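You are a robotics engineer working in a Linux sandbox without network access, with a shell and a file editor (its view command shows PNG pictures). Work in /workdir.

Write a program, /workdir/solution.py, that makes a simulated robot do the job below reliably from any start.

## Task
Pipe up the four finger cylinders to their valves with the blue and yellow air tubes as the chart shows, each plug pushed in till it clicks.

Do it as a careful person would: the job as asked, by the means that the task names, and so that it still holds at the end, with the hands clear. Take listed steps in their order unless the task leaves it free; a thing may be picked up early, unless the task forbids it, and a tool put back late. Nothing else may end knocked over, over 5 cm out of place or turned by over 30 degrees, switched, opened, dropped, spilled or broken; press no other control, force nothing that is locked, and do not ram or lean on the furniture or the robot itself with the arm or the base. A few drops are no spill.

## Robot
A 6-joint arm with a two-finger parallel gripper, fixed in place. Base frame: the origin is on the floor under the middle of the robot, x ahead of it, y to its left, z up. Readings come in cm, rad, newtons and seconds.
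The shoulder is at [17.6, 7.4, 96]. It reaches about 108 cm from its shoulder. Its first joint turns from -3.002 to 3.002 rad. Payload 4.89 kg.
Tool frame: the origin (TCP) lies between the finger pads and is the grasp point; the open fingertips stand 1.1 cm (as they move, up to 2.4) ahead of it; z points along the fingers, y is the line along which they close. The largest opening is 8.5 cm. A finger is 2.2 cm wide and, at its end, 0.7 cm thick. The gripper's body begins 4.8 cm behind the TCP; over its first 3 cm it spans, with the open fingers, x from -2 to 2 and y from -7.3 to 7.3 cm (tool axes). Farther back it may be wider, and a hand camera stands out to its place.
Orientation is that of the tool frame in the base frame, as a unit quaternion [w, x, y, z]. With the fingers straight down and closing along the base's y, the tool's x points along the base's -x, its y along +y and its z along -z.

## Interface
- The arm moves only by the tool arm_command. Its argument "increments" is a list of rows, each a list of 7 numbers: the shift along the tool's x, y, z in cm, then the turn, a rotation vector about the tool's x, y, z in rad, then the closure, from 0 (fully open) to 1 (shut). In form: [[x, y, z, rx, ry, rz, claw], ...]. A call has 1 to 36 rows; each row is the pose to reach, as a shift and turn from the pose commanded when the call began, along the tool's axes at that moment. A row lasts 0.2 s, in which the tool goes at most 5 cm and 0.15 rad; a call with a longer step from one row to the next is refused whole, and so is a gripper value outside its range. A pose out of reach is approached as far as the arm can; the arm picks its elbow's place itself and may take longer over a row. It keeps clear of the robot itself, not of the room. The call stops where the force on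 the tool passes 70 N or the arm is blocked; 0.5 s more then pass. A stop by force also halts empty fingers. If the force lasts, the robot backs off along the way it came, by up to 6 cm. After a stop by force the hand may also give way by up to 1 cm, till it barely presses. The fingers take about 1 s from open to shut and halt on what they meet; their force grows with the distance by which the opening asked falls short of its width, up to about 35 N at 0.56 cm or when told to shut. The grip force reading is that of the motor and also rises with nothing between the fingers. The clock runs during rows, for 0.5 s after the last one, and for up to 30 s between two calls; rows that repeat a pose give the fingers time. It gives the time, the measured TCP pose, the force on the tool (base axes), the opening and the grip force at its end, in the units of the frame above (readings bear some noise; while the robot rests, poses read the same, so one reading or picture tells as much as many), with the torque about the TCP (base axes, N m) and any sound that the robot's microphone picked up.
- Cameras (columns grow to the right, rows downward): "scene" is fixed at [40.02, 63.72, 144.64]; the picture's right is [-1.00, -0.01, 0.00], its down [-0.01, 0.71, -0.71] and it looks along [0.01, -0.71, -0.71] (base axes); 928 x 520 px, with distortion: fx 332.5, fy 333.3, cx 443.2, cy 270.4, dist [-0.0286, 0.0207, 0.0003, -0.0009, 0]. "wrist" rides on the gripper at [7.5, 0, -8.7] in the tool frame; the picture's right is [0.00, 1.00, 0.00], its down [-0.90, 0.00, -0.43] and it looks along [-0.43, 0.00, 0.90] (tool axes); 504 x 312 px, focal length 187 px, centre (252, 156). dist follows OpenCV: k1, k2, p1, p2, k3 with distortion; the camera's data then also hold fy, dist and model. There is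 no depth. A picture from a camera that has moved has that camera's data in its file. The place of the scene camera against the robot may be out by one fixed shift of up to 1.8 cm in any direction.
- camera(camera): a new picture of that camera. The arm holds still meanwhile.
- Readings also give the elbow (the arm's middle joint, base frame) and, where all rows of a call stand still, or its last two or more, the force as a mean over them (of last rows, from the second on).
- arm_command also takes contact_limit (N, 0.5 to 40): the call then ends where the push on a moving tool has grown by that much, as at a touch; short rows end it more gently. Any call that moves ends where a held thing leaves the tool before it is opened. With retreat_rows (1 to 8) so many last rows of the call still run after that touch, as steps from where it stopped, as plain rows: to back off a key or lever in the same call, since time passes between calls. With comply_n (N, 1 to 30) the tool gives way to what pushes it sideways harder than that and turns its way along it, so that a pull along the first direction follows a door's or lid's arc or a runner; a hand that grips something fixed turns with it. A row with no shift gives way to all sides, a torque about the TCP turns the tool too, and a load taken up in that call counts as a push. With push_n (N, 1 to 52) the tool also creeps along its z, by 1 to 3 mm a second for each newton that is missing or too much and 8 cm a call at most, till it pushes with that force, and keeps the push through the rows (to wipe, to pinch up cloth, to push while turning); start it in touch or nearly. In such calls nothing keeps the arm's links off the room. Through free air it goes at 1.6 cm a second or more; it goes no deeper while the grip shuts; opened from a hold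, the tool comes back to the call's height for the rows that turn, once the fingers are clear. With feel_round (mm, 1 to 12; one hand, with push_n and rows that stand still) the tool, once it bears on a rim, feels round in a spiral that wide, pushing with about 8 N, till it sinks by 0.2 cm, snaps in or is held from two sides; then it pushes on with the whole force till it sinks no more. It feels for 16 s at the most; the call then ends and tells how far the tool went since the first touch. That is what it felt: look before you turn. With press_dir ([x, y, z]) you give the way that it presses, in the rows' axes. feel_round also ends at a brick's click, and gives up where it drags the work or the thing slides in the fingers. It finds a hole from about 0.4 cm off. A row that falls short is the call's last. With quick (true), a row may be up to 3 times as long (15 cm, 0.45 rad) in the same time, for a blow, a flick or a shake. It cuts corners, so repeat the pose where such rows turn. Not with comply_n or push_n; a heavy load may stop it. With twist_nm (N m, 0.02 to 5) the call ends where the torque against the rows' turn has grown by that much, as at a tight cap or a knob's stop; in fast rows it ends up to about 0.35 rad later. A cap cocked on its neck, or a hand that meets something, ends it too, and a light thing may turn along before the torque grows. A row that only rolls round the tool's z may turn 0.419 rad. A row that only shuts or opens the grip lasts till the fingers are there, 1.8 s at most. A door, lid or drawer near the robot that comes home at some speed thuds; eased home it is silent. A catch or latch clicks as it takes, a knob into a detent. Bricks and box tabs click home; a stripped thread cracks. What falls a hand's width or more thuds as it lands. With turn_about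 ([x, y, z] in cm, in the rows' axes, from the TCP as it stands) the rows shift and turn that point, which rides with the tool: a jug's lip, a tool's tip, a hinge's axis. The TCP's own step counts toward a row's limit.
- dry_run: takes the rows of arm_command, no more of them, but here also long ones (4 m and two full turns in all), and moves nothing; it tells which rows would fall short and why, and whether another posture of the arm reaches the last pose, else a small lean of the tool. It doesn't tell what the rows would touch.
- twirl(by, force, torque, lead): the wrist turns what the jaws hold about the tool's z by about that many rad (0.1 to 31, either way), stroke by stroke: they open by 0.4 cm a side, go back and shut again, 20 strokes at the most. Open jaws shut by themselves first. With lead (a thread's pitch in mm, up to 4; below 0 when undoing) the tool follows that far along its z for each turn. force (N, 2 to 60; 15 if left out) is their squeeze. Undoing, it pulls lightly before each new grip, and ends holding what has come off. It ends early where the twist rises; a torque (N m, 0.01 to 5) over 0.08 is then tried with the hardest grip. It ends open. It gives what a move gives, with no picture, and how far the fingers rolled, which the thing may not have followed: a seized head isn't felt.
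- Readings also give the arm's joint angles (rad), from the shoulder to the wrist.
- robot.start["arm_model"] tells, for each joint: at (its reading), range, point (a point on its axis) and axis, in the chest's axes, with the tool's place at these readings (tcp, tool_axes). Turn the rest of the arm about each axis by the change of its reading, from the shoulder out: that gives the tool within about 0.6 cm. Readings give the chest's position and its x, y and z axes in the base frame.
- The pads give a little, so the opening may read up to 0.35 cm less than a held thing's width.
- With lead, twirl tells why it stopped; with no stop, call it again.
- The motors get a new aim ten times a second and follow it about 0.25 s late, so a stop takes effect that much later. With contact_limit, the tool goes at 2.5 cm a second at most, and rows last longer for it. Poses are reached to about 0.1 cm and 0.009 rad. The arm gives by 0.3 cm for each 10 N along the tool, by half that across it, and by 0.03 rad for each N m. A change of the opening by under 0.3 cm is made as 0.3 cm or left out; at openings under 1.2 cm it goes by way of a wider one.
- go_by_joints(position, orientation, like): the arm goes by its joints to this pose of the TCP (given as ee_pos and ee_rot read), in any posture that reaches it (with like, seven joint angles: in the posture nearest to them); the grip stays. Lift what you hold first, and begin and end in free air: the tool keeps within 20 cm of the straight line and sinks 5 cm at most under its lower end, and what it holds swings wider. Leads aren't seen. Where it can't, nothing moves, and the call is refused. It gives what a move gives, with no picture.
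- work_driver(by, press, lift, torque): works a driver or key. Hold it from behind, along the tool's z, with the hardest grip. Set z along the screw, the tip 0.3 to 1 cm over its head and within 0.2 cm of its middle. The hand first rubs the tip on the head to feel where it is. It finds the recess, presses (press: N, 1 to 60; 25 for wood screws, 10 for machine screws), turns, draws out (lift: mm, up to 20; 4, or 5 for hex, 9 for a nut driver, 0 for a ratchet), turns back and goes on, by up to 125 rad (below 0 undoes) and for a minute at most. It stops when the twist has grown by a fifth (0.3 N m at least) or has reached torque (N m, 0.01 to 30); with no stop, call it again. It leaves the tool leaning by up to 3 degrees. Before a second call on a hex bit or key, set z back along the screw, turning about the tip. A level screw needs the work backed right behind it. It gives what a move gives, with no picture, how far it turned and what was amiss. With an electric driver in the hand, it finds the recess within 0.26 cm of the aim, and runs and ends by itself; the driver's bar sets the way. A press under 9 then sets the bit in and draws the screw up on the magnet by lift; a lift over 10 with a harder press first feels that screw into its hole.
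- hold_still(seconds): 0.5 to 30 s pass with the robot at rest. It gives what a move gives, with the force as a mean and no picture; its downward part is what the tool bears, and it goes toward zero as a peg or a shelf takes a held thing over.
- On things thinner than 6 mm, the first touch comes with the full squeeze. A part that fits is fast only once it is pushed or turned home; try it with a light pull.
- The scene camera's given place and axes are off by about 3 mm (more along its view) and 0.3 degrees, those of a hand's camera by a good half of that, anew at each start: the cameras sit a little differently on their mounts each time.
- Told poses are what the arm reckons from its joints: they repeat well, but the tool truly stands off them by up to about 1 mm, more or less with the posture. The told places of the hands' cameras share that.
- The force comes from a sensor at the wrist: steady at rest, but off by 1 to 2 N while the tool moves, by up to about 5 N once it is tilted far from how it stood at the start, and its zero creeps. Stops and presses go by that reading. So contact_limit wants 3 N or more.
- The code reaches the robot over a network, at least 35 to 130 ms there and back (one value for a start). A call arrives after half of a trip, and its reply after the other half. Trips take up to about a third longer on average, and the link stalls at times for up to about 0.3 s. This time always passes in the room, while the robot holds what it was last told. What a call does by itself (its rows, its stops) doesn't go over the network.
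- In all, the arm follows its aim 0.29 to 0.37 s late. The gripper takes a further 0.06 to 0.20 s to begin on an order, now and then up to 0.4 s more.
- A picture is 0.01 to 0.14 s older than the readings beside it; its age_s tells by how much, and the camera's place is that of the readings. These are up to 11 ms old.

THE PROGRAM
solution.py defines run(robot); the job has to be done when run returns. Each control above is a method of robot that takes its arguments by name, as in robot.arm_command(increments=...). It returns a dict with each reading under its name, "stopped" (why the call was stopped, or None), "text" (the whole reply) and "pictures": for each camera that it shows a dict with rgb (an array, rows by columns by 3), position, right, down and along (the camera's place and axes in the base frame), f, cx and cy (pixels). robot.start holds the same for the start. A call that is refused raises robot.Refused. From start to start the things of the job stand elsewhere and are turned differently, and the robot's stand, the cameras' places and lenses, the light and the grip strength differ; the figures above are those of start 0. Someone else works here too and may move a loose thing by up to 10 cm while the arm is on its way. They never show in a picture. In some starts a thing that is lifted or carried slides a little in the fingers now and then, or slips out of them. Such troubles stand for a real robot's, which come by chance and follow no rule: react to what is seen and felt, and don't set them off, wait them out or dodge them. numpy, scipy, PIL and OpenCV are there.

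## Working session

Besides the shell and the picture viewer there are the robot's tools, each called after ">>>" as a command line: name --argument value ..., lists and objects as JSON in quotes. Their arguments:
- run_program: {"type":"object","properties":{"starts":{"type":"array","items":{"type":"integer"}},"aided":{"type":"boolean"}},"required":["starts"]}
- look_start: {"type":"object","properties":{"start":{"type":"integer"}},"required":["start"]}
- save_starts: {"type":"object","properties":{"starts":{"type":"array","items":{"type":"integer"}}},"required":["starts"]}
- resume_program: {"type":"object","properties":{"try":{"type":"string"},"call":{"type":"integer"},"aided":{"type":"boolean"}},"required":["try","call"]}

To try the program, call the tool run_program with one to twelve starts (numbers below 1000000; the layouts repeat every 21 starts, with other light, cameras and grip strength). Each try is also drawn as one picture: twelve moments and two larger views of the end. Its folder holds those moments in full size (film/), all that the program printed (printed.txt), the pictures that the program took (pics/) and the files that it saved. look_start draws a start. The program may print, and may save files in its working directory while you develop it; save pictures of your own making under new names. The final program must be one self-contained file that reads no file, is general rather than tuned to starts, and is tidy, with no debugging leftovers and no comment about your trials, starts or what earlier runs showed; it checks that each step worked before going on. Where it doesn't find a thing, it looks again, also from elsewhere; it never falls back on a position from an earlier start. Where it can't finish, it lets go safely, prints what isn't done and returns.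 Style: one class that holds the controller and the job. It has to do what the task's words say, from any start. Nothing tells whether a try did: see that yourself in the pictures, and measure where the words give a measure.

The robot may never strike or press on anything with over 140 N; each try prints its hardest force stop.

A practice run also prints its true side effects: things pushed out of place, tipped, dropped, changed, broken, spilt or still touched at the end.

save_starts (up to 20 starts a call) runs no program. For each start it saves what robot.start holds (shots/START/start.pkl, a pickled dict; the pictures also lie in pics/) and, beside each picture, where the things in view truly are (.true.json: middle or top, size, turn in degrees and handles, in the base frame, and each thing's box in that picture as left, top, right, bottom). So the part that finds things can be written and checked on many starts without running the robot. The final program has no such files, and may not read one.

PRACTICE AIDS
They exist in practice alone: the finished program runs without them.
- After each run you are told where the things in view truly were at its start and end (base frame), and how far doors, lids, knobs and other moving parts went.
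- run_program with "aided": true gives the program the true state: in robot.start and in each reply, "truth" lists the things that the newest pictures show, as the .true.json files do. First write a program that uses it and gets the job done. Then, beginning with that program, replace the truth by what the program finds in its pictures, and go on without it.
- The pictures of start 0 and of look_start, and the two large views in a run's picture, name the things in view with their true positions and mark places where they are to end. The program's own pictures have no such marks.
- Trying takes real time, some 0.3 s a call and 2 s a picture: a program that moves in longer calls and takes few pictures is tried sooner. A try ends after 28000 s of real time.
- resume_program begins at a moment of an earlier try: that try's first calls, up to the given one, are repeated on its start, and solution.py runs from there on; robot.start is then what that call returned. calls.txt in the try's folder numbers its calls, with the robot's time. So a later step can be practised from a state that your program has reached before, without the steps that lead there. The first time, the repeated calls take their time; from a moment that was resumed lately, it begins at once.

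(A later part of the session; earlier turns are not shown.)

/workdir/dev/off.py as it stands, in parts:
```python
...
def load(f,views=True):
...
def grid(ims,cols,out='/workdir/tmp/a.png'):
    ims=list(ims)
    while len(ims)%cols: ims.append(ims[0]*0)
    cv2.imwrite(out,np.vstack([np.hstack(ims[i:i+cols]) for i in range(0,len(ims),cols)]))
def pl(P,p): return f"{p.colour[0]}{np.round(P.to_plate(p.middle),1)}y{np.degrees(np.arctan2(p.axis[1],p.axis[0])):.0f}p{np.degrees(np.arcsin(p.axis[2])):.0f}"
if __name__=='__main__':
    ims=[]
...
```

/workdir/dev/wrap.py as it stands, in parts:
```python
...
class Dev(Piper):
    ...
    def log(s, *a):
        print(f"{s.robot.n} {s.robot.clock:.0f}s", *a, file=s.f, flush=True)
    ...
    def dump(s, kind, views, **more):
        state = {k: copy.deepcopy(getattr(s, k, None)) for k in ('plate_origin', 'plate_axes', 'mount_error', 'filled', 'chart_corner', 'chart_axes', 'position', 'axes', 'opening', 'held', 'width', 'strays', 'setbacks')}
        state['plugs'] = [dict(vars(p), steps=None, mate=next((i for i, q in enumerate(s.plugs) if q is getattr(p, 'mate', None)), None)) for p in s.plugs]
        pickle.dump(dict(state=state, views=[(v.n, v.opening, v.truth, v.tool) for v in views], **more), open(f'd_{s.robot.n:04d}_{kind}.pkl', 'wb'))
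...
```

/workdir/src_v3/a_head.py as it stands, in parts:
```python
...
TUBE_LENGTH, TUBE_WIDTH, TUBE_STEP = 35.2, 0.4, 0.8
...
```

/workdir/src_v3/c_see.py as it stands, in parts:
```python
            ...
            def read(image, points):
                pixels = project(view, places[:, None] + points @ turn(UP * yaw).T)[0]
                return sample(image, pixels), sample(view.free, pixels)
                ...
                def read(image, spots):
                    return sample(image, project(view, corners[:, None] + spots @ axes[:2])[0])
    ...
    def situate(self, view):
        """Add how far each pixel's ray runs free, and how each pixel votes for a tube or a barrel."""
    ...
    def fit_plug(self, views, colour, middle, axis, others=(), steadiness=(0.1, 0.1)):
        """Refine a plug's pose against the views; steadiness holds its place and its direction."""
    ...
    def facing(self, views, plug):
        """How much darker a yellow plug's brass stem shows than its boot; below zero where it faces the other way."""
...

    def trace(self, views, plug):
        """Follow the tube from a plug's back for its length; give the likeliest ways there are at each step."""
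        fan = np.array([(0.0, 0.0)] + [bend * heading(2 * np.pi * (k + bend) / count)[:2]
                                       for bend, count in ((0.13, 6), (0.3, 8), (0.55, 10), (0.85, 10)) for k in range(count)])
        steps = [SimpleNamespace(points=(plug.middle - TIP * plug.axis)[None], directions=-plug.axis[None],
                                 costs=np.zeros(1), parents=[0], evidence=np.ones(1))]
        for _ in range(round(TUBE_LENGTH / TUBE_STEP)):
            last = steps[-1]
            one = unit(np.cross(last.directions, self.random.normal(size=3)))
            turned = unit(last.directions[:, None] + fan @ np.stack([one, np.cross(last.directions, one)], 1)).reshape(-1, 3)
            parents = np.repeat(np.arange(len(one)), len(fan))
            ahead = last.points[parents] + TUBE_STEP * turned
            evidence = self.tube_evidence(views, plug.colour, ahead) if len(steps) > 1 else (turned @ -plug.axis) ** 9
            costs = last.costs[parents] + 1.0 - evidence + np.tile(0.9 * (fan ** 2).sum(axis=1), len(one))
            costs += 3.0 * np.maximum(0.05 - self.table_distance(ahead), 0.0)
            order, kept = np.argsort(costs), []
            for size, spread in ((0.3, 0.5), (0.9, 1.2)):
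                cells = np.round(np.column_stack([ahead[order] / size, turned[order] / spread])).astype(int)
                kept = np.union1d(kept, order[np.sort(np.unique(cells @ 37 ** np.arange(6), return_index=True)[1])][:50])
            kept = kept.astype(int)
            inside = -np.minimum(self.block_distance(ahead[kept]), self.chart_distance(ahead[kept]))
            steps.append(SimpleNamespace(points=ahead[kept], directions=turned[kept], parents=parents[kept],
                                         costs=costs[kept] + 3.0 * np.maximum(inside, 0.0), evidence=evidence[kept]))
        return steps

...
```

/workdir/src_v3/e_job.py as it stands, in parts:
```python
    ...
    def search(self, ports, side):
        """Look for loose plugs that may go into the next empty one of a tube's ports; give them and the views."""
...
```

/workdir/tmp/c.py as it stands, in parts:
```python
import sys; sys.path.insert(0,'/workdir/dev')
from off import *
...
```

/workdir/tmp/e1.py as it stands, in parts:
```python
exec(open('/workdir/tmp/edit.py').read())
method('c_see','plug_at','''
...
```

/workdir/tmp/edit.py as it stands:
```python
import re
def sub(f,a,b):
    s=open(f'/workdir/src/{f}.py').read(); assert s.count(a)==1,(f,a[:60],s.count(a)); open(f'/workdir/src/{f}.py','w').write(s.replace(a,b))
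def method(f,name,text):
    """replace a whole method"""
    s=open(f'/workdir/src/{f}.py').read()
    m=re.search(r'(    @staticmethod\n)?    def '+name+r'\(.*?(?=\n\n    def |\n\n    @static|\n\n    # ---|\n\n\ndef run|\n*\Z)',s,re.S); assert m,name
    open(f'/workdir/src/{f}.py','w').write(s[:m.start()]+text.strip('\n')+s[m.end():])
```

View /workdir/tmp/a.png

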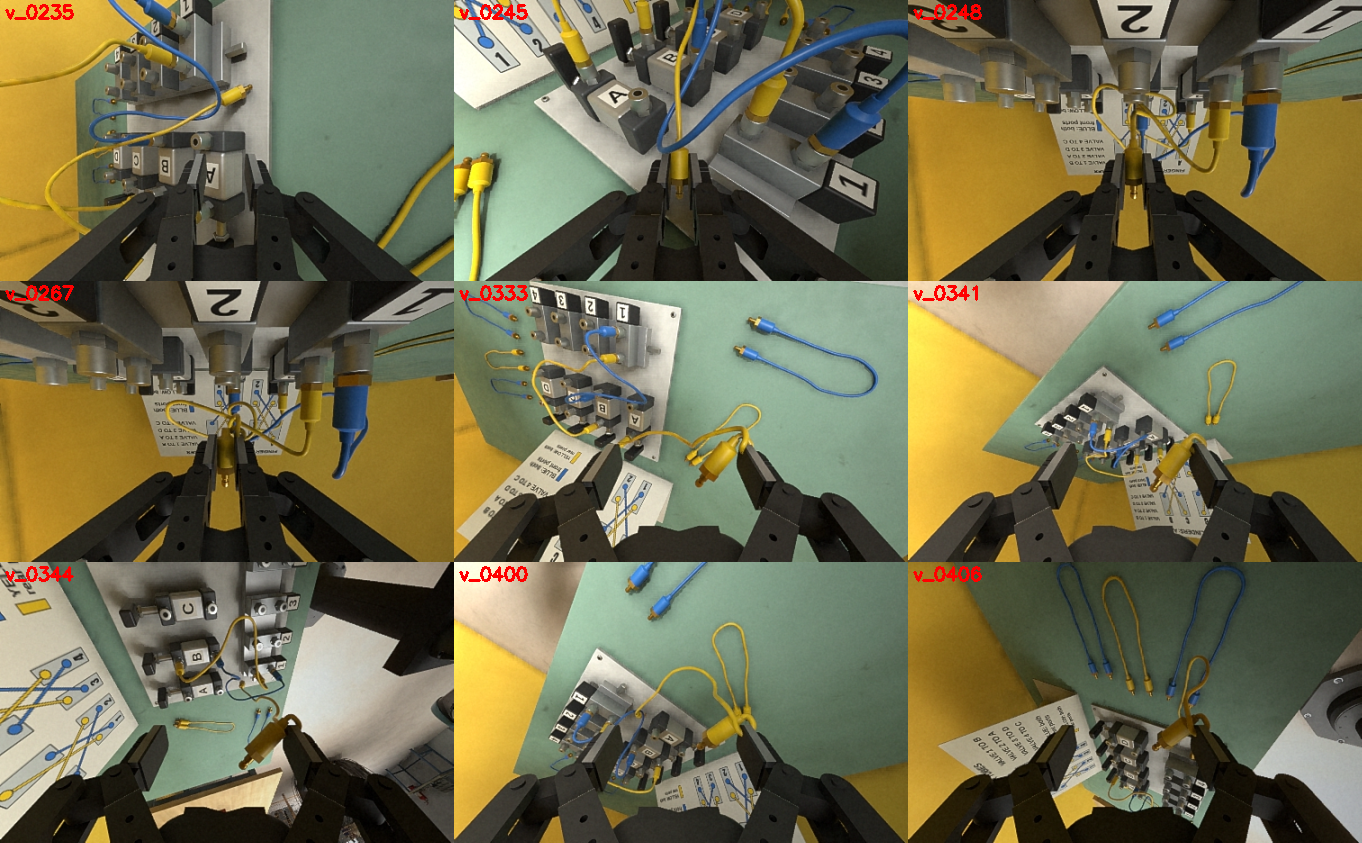

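```bash
cd /workdir; export OMP_NUM_THREADS=1; cat > dev/holds.py <<'EOF'
import sys,re; sys.path.insert(0,'/workdir/dev')
from off import *
def holds(pattern):
    out=[]
    for f in sorted(glob.glob(f'/workdir/runs/{pattern}/log.txt')):
        d=os.path.dirname(f); cur=None
        for l in open(f):
            m=re.search(r' pick (.)(\S*\[.*?\]\S*) slant (\d+) .*held \[(.*?)\]',l)
            if m: cur=dict(d=d,colour='blue' if m.group(1)=='b' else 'yellow',pose=m.group(2),slant=int(m.group(3)),middle=np.array(m.group(4).split(),float),pics=[],ok=None); out.append(cur)
            m=re.match(r'(\d+) \d+s hold ([\d.]+)(.*)',l)
            if m and cur: cur['pics'].append((int(m.group(1)),float(m.group(2)),m.group(3)))
            if cur and ' push ' in l and cur['ok'] is None: cur['ok']='True' in l
            if cur and ' enter ' in l: cur.setdefault('enter',l.strip())
            if ' SEARCH ' in l: cur=None
    return [h for h in out if h['pics']]
if __name__=='__main__':
    H=[h for h in holds('013_start*') if h['colour']=='yellow']; ims=[]
    seen={}
    for h in H:
        seen[h['d']]=seen.get(h['d'],0)+1
        if seen[h['d']] in (1,4) or h['slant']==70:
            for n,w,_ in h['pics'][:2]:
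                im=cv2.imread(f"{h['d']}/v_{n:04d}.png")[120:250,222:282]
                im=cv2.resize(im,None,fx=2,fy=2,interpolation=cv2.INTER_CUBIC); cv2.putText(im,f"{h['d'].split('start')[1]}:{h['slant']}",(2,14),0,.5,(0,0,255),1); ims.append(im)
    print(len(H),len(ims)); grid(ims,14)
EOF
python3 dev/holds.py
```

```text
136 50
```

View /workdir/tmp/a.png

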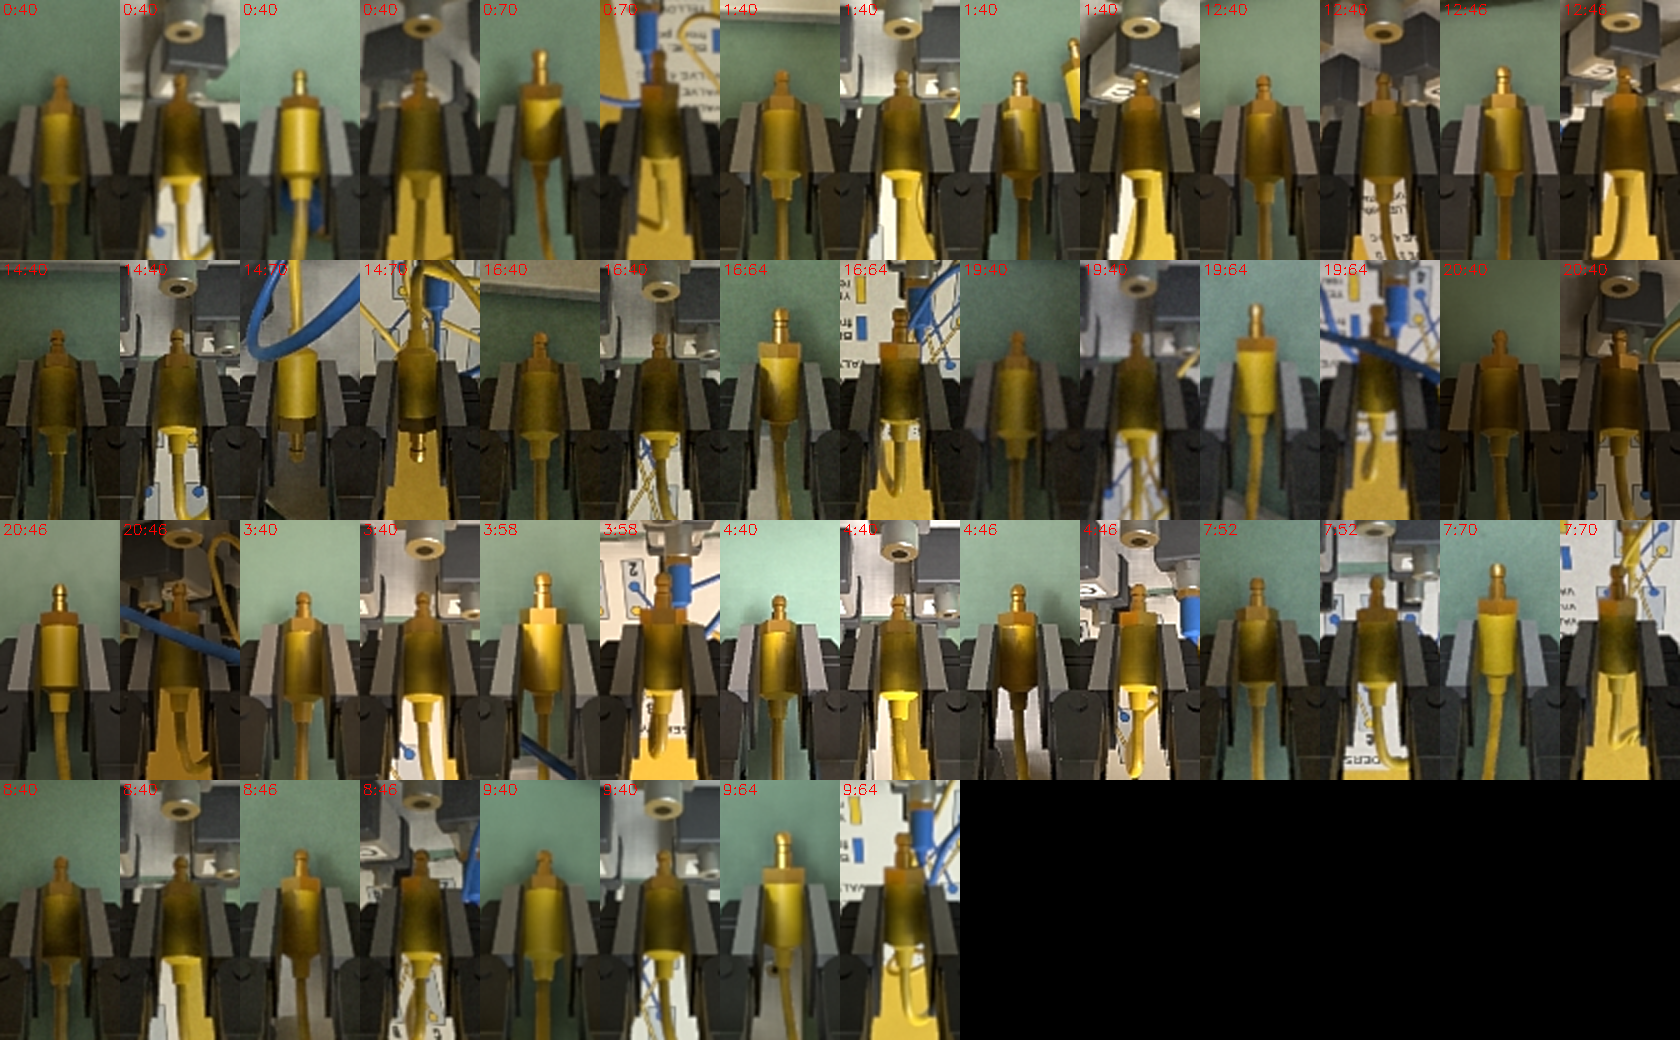

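```bash
cd /workdir; export OMP_NUM_THREADS=1; cat > tmp/e2.py <<'EOF'
exec(open('/workdir/tmp/edit.py').read())
sub('c_see','''    def trace(self, views, plug):
        """Follow the tube from a plug's back for its length; give the likeliest ways there are at each step."""''','''    def trace(self, views, plug, length=TUBE_LENGTH):
        """Follow the tube from a plug's back for a length; give the likeliest ways there are at each step."""''')
sub('c_see','for _ in range(round(TUBE_LENGTH / TUBE_STEP)):','for _ in range(round(length / TUBE_STEP)):')
EOF
python3 tmp/e2.py; cat > tmp/ori.py <<'EOF'
import sys; sys.path.insert(0,'/workdir/dev')
from off import *
from multiprocessing import Pool
def tail(P,V,p):
    st=P.trace(V,p,5.6)[-1]
    return (st.costs+2.0*np.maximum(st.directions@p.axis+0.2,0)).min()
def one(f):
    P,V,D=load(f); out=[]
    if 'refit' in f:
        if D['plug']['colour']!='yellow': return []
        for v in V: P.situate(v)
        L=[P.fit_plug(V,'yellow',D['plug']['middle'],D['plug']['axis'])]
    else:
        L=[p for p in P.plugs if p.port is None and p.colour=='yellow']
        if L:
            for v in V: P.situate(v)
    for p in L:
        if p is None: continue
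        oth=[o for o in P.plugs if o.port is None and np.linalg.norm(o.middle-p.middle)>0.8]
        p2=P.fit_plug(V,'yellow',p.middle,p.axis,oth)
        r=P.fit_plug(V,'yellow',p.middle-1.4*p.axis,-p.axis,oth)
        if r is None or p2 is None: continue
        out.append((f,pl(P,p),p2.fit,r.fit,tail(P,V,p2),tail(P,V,r),P.facing(V,p2),P.facing(V,r),p.middle,getattr(p,'margin',-1)))
    return out
if __name__=='__main__':
    F=sorted(glob.glob('/workdir/runs/013_start*/d_*_stock.pkl'))[::3]+sorted(glob.glob('/workdir/runs/013_start*/d_*_refit.pkl'))[::2]+glob.glob('/workdir/runs/013_start14/d_023*.pkl')
    R=[o for r in Pool(2).map(one,F) for o in r]; pickle.dump(R,open('/workdir/tmp/ori.pkl','wb'))
    for kind in ('stock','refit'):
        A=np.array([o[2:8] for o in R if kind in o[0]]); print(kind,len(A))
        for n,x in (('dfit',A[:,0]-A[:,1]),('dtail',A[:,3]-A[:,2]),('dface',A[:,4]-A[:,5])): print(n,np.percentile(x,[0,1,3,10,25,50,75,100]))
    for o in R:
        if o[5]-o[4]<1.5 or o[2]-o[3]<-0.02: print(o[0][18:],o[1],np.array(o[2:8]),round(o[9]))
EOF
time python3 tmp/ori.py
```

```text
stock 238
dfit [-0.28 -0.05 -0.03 -0.    0.    0.01  0.02  0.73]
dtail [-21.11 -11.42  -9.98   4.41   8.84  11.01  11.63  12.08]
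dface [-0.79 -0.51 -0.13  0.09  0.31  0.5   0.65  1.37]
refit 149
dfit [-0.02 -0.02 -0.01  0.    0.01  0.01  0.02  0.05]
dtail [-10.26  -9.22   3.36   6.46   7.24   8.82  10.33  10.64]
dface [-0.43 -0.16  0.02  0.17  0.3   0.48  0.66  1.24]
start0/d_0381_stock.pkl y[  6.8 -23.    0.7]y94p-0 [ 0.83  0.86  0.19 11.61  0.34 -0.34] 57
start0/d_0694_stock.pkl y[2.8 1.3 2.5]y-85p54 [ 0.74  0.71 12.48  3.8   0.    0.  ] 0
start1/d_0209_stock.pkl y[-3.3 30.3  1.4]y130p-6 [ 0.68  0.7   0.68 11.95  0.08 -0.09] 26
start1/d_0249_stock.pkl y[-2.5 28.8  1.6]y-45p4 [ 0.82  0.86 11.62  0.25  0.07 -0.01] 0
start1/d_0249_stock.pkl y[-1.4 27.5  1. ]y137p-10 [ 0.59  0.64  0.02  5.87  0.45 -0.71] 13
start1/d_0282_stock.pkl y[-2.5 28.9  1.7]y-43p2 [ 0.72  0.72 11.94  0.49 -0.2   0.21] 0
start1/d_0321_stock.pkl y[-2.6 28.8  1.6]y-47p3 [ 0.71  0.7  11.48  0.75  0.2  -0.14] 0
start1/d_0351_stock.pkl y[-2.4 28.7  1.5]y-48p1 [ 0.67  0.64 10.82  0.68  0.37 -0.35] 10
start1/d_0377_stock.pkl y[-2.5 28.8  1.6]y-46p4 [ 0.78  0.78 11.94  0.25  0.03  0.  ] 0
start12/d_0176_stock.pkl y[-13.7 -13.   13.2]y94p30 [ 0.61  0.54  1.99  2.62  0.67 -0.59] 10
start14/d_0232_stock.pkl y[-3.9 13.4  3.1]y-54p40 [ 0.77  0.76 12.24  1.46  0.11 -0.11] 27
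start14/d_0232_stock.pkl y[ -4.5 -26.5   0.9]y101p44 [ 0.82  0.85 11.94  7.98  0.    0.  ] 8
start14/d_0613_stock.pkl y[  8.7 -28.3   0.7]y150p54 [ 0.    0.   32.9  11.79 -0.01  0.14] 0
start16/d_0172_stock.pkl y[ -8.1 -22.7   1.2]y90p53 [ 0.    0.    9.25 10.46 -0.33  0.  ] 1
start16/d_0172_stock.pkl y[-15.8 -21.    6.5]y94p-1 [ 0.77  0.82  3.84 11.84  0.21 -0.07] 1
start16/d_0284_stock.pkl y[  1.8 -23.9   0.7]y-93p0 [ 0.78  0.7  10.15  2.97 -0.54  0.25] 22
start16/d_0284_stock.pkl y[  5.8 -22.2   1.6]y80p-18 [ 0.52  0.8   4.68  6.99 -0.01  0.01] 22
start19/d_0223_stock.pkl y[ -8.8 -22.1   0.8]y99p49 [ 0.78  0.72 10.38 10.59 -0.35  0.27] 22
start3/d_0082_stock.pkl y[-8.6 33.8  1. ]y127p11 [ 0.58  0.62  0.93  9.68 -0.23  0.33] 12
start7/d_0401_stock.pkl y[ -8.5 -21.3   1.1]y91p59 [ 0.73  0.    9.16  7.8  -0.17  0.  ] 0
start1/d_0254_refit.pkl y[-1.7 28.   1.3]y134p-7 [ 0.49  0.52  2.15  4.74  0.11 -0.37] -1
start14/d_0239_refit.pkl y[-3.9 13.4  3.2]y-53p41 [ 0.85  0.87 11.54  1.28  0.44 -0.27] -1
start3/d_0093_refit.pkl y[-8.7 34.1  0.7]y114p-12 [0.56 0.58 2.35 8.78 0.08 0.03] -1
start14/d_0237_refit.pkl y[-3.9 13.4  3.2]y-53p40 [ 0.85  0.86 10.52  2.43  0.13 -0.26] -1
start14/d_0239_refit.pkl y[-3.9 13.4  3.2]y-53p41 [ 0.85  0.87 11.54  1.28  0.44 -0.27] -1
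start14/d_0232_stock.pkl y[-3.9 13.4  3.1]y-54p40 [ 0.77  0.76 12.24  1.46  0.11 -0.11] 27
start14/d_0232_stock.pkl y[ -4.5 -26.5   0.9]y101p44 [ 0.82  0.85 11.94  7.98  0.    0.  ] 8
real	1m8.198s
user	2m0.237s
sys	0m3.336s
```

```bash
cd /workdir; cat runs/013_start*/log.txt runs/011_start*/log.txt | grep "push True" | awk '{print NF-4}' | sort -n | uniq -c | tr '\n' ';'; echo; cat runs/013_start*/log.txt | grep "push True" | awk 'NF>7' | cut -c1-150; python3 - <<'EOF'
import re,glob,numpy as np
R=[]
for f in sorted(glob.glob('/workdir/runs/013_start*/log.txt')):
    cur=None
    for l in open(f):
        m=re.search(r' pick (\S*\[.*?\]\S*) slant (\d+) cost (\S+)',l)
        if m: cur=[f.split('start')[1][:2],m.group(1),int(m.group(2)),float(m.group(3)),'?']; R.append(cur)
        elif cur and cur[4]=='?' and (' hold ' in l or 'SETBACK' in l): cur[4]='ok' if ' hold ' in l else l.split(')) ')[1].strip()
print(len(R),np.percentile([r[3] for r in R if r[4]=='ok'],[50,75,90,95,99,100]))
for r in R:
    if r[4]!='ok' or r[3]>3: print(r)
EOF
```

```text
    160 1;     39 2;     15 3;      9 4;      3 5;      3 8;      1 9;
49 124s push True 0:0.69 0:0.71 3:0.75 -7:1.25
365 934s push True 0:0.70 0:0.73 3:0.91 -7:1.16
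674 1772s push True 0:0.87 0:0.90 3:0.96 -7:1.33
824 2190s push True 0:0.73 0:0.73 3:0.75 -7:1.14
160 378s push True 0:0.77 0:0.82 3:0.86 -7:1.27
1675 4470s push True 0:0.93 0:0.97 3:1.05 -7:1.06 3:1.24
535 1363s push True 0:0.81 0:0.88 3:0.92 -7:1.33
222 539s push True 0:0.97 0:1.11 3:1.16 -7:1.17 3:1.22 7:1.27 -3:1.30 -7:1.35
341 875s push True 0:0.69 0:0.74 3:0.78 -7:1.32
662 1745s push True 0:0.84 0:0.84 3:0.86 -7:0.89 3:1.26
238 [1.065  1.8275 2.839  3.8705 4.9356 9.13  ]
['0/', 'b[ -8.5 -27.3   0.7]y113p-0', 70, 3.29, 'ok']
['0/', 'y[ -6.5 -25.2   0.7]y-169p-0', 70, 3.37, 'ok']
['1/', 'y[-3.3 30.3  1.5]y132p-3', 40, 1.06, 'the fingers met something beside the plug']
['1/', 'y[-3.7 30.   1.6]y134p-3', 34, 0.74, 'the fingers met something beside the plug']
['1/', 'y[-3.8 29.5  1.5]y133p-2', 40, 1.31, 'the fingers met something beside the plug']
['1/', 'y[ -1.6 -29.5   0.9]y-28p-24', 34, 0.45, "the fingers did not close on the plug's barrel"]
['1/', 'b[  8.9 -26.    0.6]y93p-0', 70, 3.14, 'ok']
['1/', 'b[ -8.  -26.7   0.6]y149p-0', 58, 8.19, 'the fingers met something beside the plug']
['1/', 'b[ -8.  -26.6   0.6]y149p-0', 58, 7.99, 'the fingers met something beside the plug']
['14', 'y[ -0.5 -27.5   0.6]y103p-0', 64, 2.5, 'the plug is no longer where it was seen']
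['14', 'y[ -0.5 -27.4   0.6]y104p-0', 64, 3.07, 'the plug is no longer where it was seen']
['14', 'b[-12.9  29.5   0.6]y-103p-0', 34, 1.21, "the fingers did not close on the plug's barrel"]
['14', 'b[-12.   25.8   0.6]y-93p-0', 34, 1.6, "the fingers did not close on the plug's barrel"]
['14', 'b[-11.1  23.2   0.6]y-108p-0', 34, 1.65, "the fingers did not close on the plug's barrel"]
['14', 'b[-11.5  19.3   0.6]y-111p-0', 28, 1.8, "the fingers did not close on the plug's barrel"]
['16', 'y[ -6.8 -29.    0.7]y-141p-0', 40, 3.89, 'ok']
['16', 'y[ -8.4 -25.9   0.7]y-149p0', 40, 3.95, 'ok']
['16', 'y[ -6.4 -29.2   0.7]y-142p-0', 40, 3.43, 'ok']
['16', 'y[ -5.  -30.7   0.7]y-135p-0', 46, 4.13, 'ok']
['19', 'b[  5.9 -40.3   0.7]y-32p-0', 40, 3.1, 'ok']
['19', 'y[ -3.6 -33.2   0.7]y-116p-0', 46, 5.5, 'ok']
['19', 'y[ -4.8 -32.3   0.7]y-121p-0', 46, 9.13, 'ok']
['20', 'b[-1.9 23.9  0.7]y-46p0', 46, 8.8, 'the fingers met something beside the plug']
['20', 'b[-1.9 23.8  0.7]y-47p-0', 52, 7.51, 'the fingers met something beside the plug']
['20', 'y[  3.1 -28.1   0.8]y-79p-11', 46, 3.63, "the fingers did not close on the plug's barrel"]
['20', 'y[ -3.9 -32.3   0.7]y-109p-0', 46, 3.9, 'ok']
['4/', 'y[ -2.9 -26.7   0.6]y-103p-0', 64, 3.38, 'ok']
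['4/', 'y[ -7.6 -27.    0.6]y-121p-0', 64, 3.95, 'ok']
['4/', 'y[ -3.6 -30.2   0.6]y-104p-0', 64, 3.49, 'ok']
['4/', 'y[ -4.1 -27.9   0.7]y-126p-6', 46, 3.5, 'ok']
['4/', 'y[ -3.6 -30.5   0.6]y-120p0', 40, 4.16, 'ok']
['4/', 'y[ -3.  -30.2   0.6]y-119p0', 40, 4.04, 'ok']
['4/', 'y[ -5.4 -30.9   0.6]y-122p0', 40, 5.07, 'ok']
['4/', 'y[ -1.9 -33.4   0.6]y-112p0', 40, 4.0, 'ok']
['7/', 'y[ 5.  24.8  0.7]y134p-0', 70, 3.28, 'ok']
['9/', 'b[-7.9 21.1  0.7]y98p-5', 70, 10.69, 'the plug is no longer where it was seen']
['9/', 'b[-9.5 27.2  0.7]y113p-0', 52, 4.43, 'ok']
```

```bash
cd /workdir; grep -H "pop" runs/013_start*/log.txt | cut -c1-140; grep -B8 -A8 "pop" runs/013_start8/log.txt | cut -c1-170;  sed -n '/^7[6-9][0-9] /p' runs/013_start0/log.txt | cut -c1-260 | head -8
```

```text
runs/013_start14/log.txt:342 870s   ! pop None F [-0.3  2.2 -0.6] [ 4.6  1.8 29.7]
runs/013_start8/log.txt:480 1225s   ! pop None F [1.4 1.9 1.9] [-2.  -8.2 25. ]
466 1182s push True 0:1.18
469 1188s rise
470 1194s   ! None stopped in row 5: the force on the tool changed by as much a F [-0.4  1.3 -3.3] [-1.9 -8.9 24.4]
473 1206s   ! None stopped in row 4: the force on the tool changed by as much a F [0.5 1.5 0. ] [ -7.5 -10.2  23.2]
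476 1216s   ! None stopped in row 2: the force on the tool changed by as much a F [ 1.2  1.4 -1.6] [ 1.5 -7.4 23.5]
478 1223s   ! None stopped in row 20: the force on the tool changed by as much  F [  4.8   1.9 -10.8] [-1.8 -8.  24.2]
478 1223s SEARCH (('D', 'yellow'), ('3', 'yellow')) filled 12
479 1224s   ! None stopped in row 1: the force on the tool changed by as much a F [  5.9   3.4 -21.3] [-1.6 -7.8 23.6]
480 1225s   ! pop None F [1.4 1.9 1.9] [-2.  -8.2 25. ]
492 1288s stock 6 6s 12:y[-14.7 -26.    0.7]y72p-0f0.83>16m45 13:y[-3.3 -9.7  3. ]y-155p-80f0.84>-m0 14:b[  8.1 -27.2   0.7]y94p-0f0.87>15m54 15:b[ 12.2 -26.8   0.7]y94p-
496 1324s refit y[-14.6 -26.    0.7]y72p-0 0.80 0.83 n2 
496 1324s pick y[-14.6 -26.    0.7]y72p-0 slant 40 cost 0.51 z [ 0.24  0.73 -0.64] held [-0.11  0.    2.74]
498 1330s refit y[-14.6 -26.    0.7]y72p0 0.80 0.80 n3 
504 1337s hold 1.4 
504 1337s hoist
507 1364s hoisted [ -6.  -27.    0.7] 1.4
510 1374s hold 1.4 
760 2006s stock 6 5s 1b>-m0 Bb>-m0 Db>15m1 15:b[ 11.1 -21.2   1.4]y-78p-42f0.82>Dbm1
767 2023s stock 9 6s 1b>-m0 Bb>-m0 Db>-m0 15:b[ 11.  -21.2   1.4]y-82p-41f0.76>-m0
773 2039s stock 12 8s 1b>-m0 Bb>-m0 Db>15m6 15:b[ 11.  -21.2   1.5]y-80p-44f0.75>Dbm6
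783 2065s stock 17 14s 1b>-m0 Bb>-m0 Db>-m0 15:b[ 11.  -21.2   1.5]y-80p-44f0.75>-m0
783 2065s draw_out {'blue': 2, 'yellow': 0}
785 2084s rise
786 2087s SETBACK (('D', 'blue'), ('3', 'blue')) neither its plug nor its tube can be gripped
786 2087s SEARCH (('D', 'blue'), ('3', 'blue')) filled 15
```

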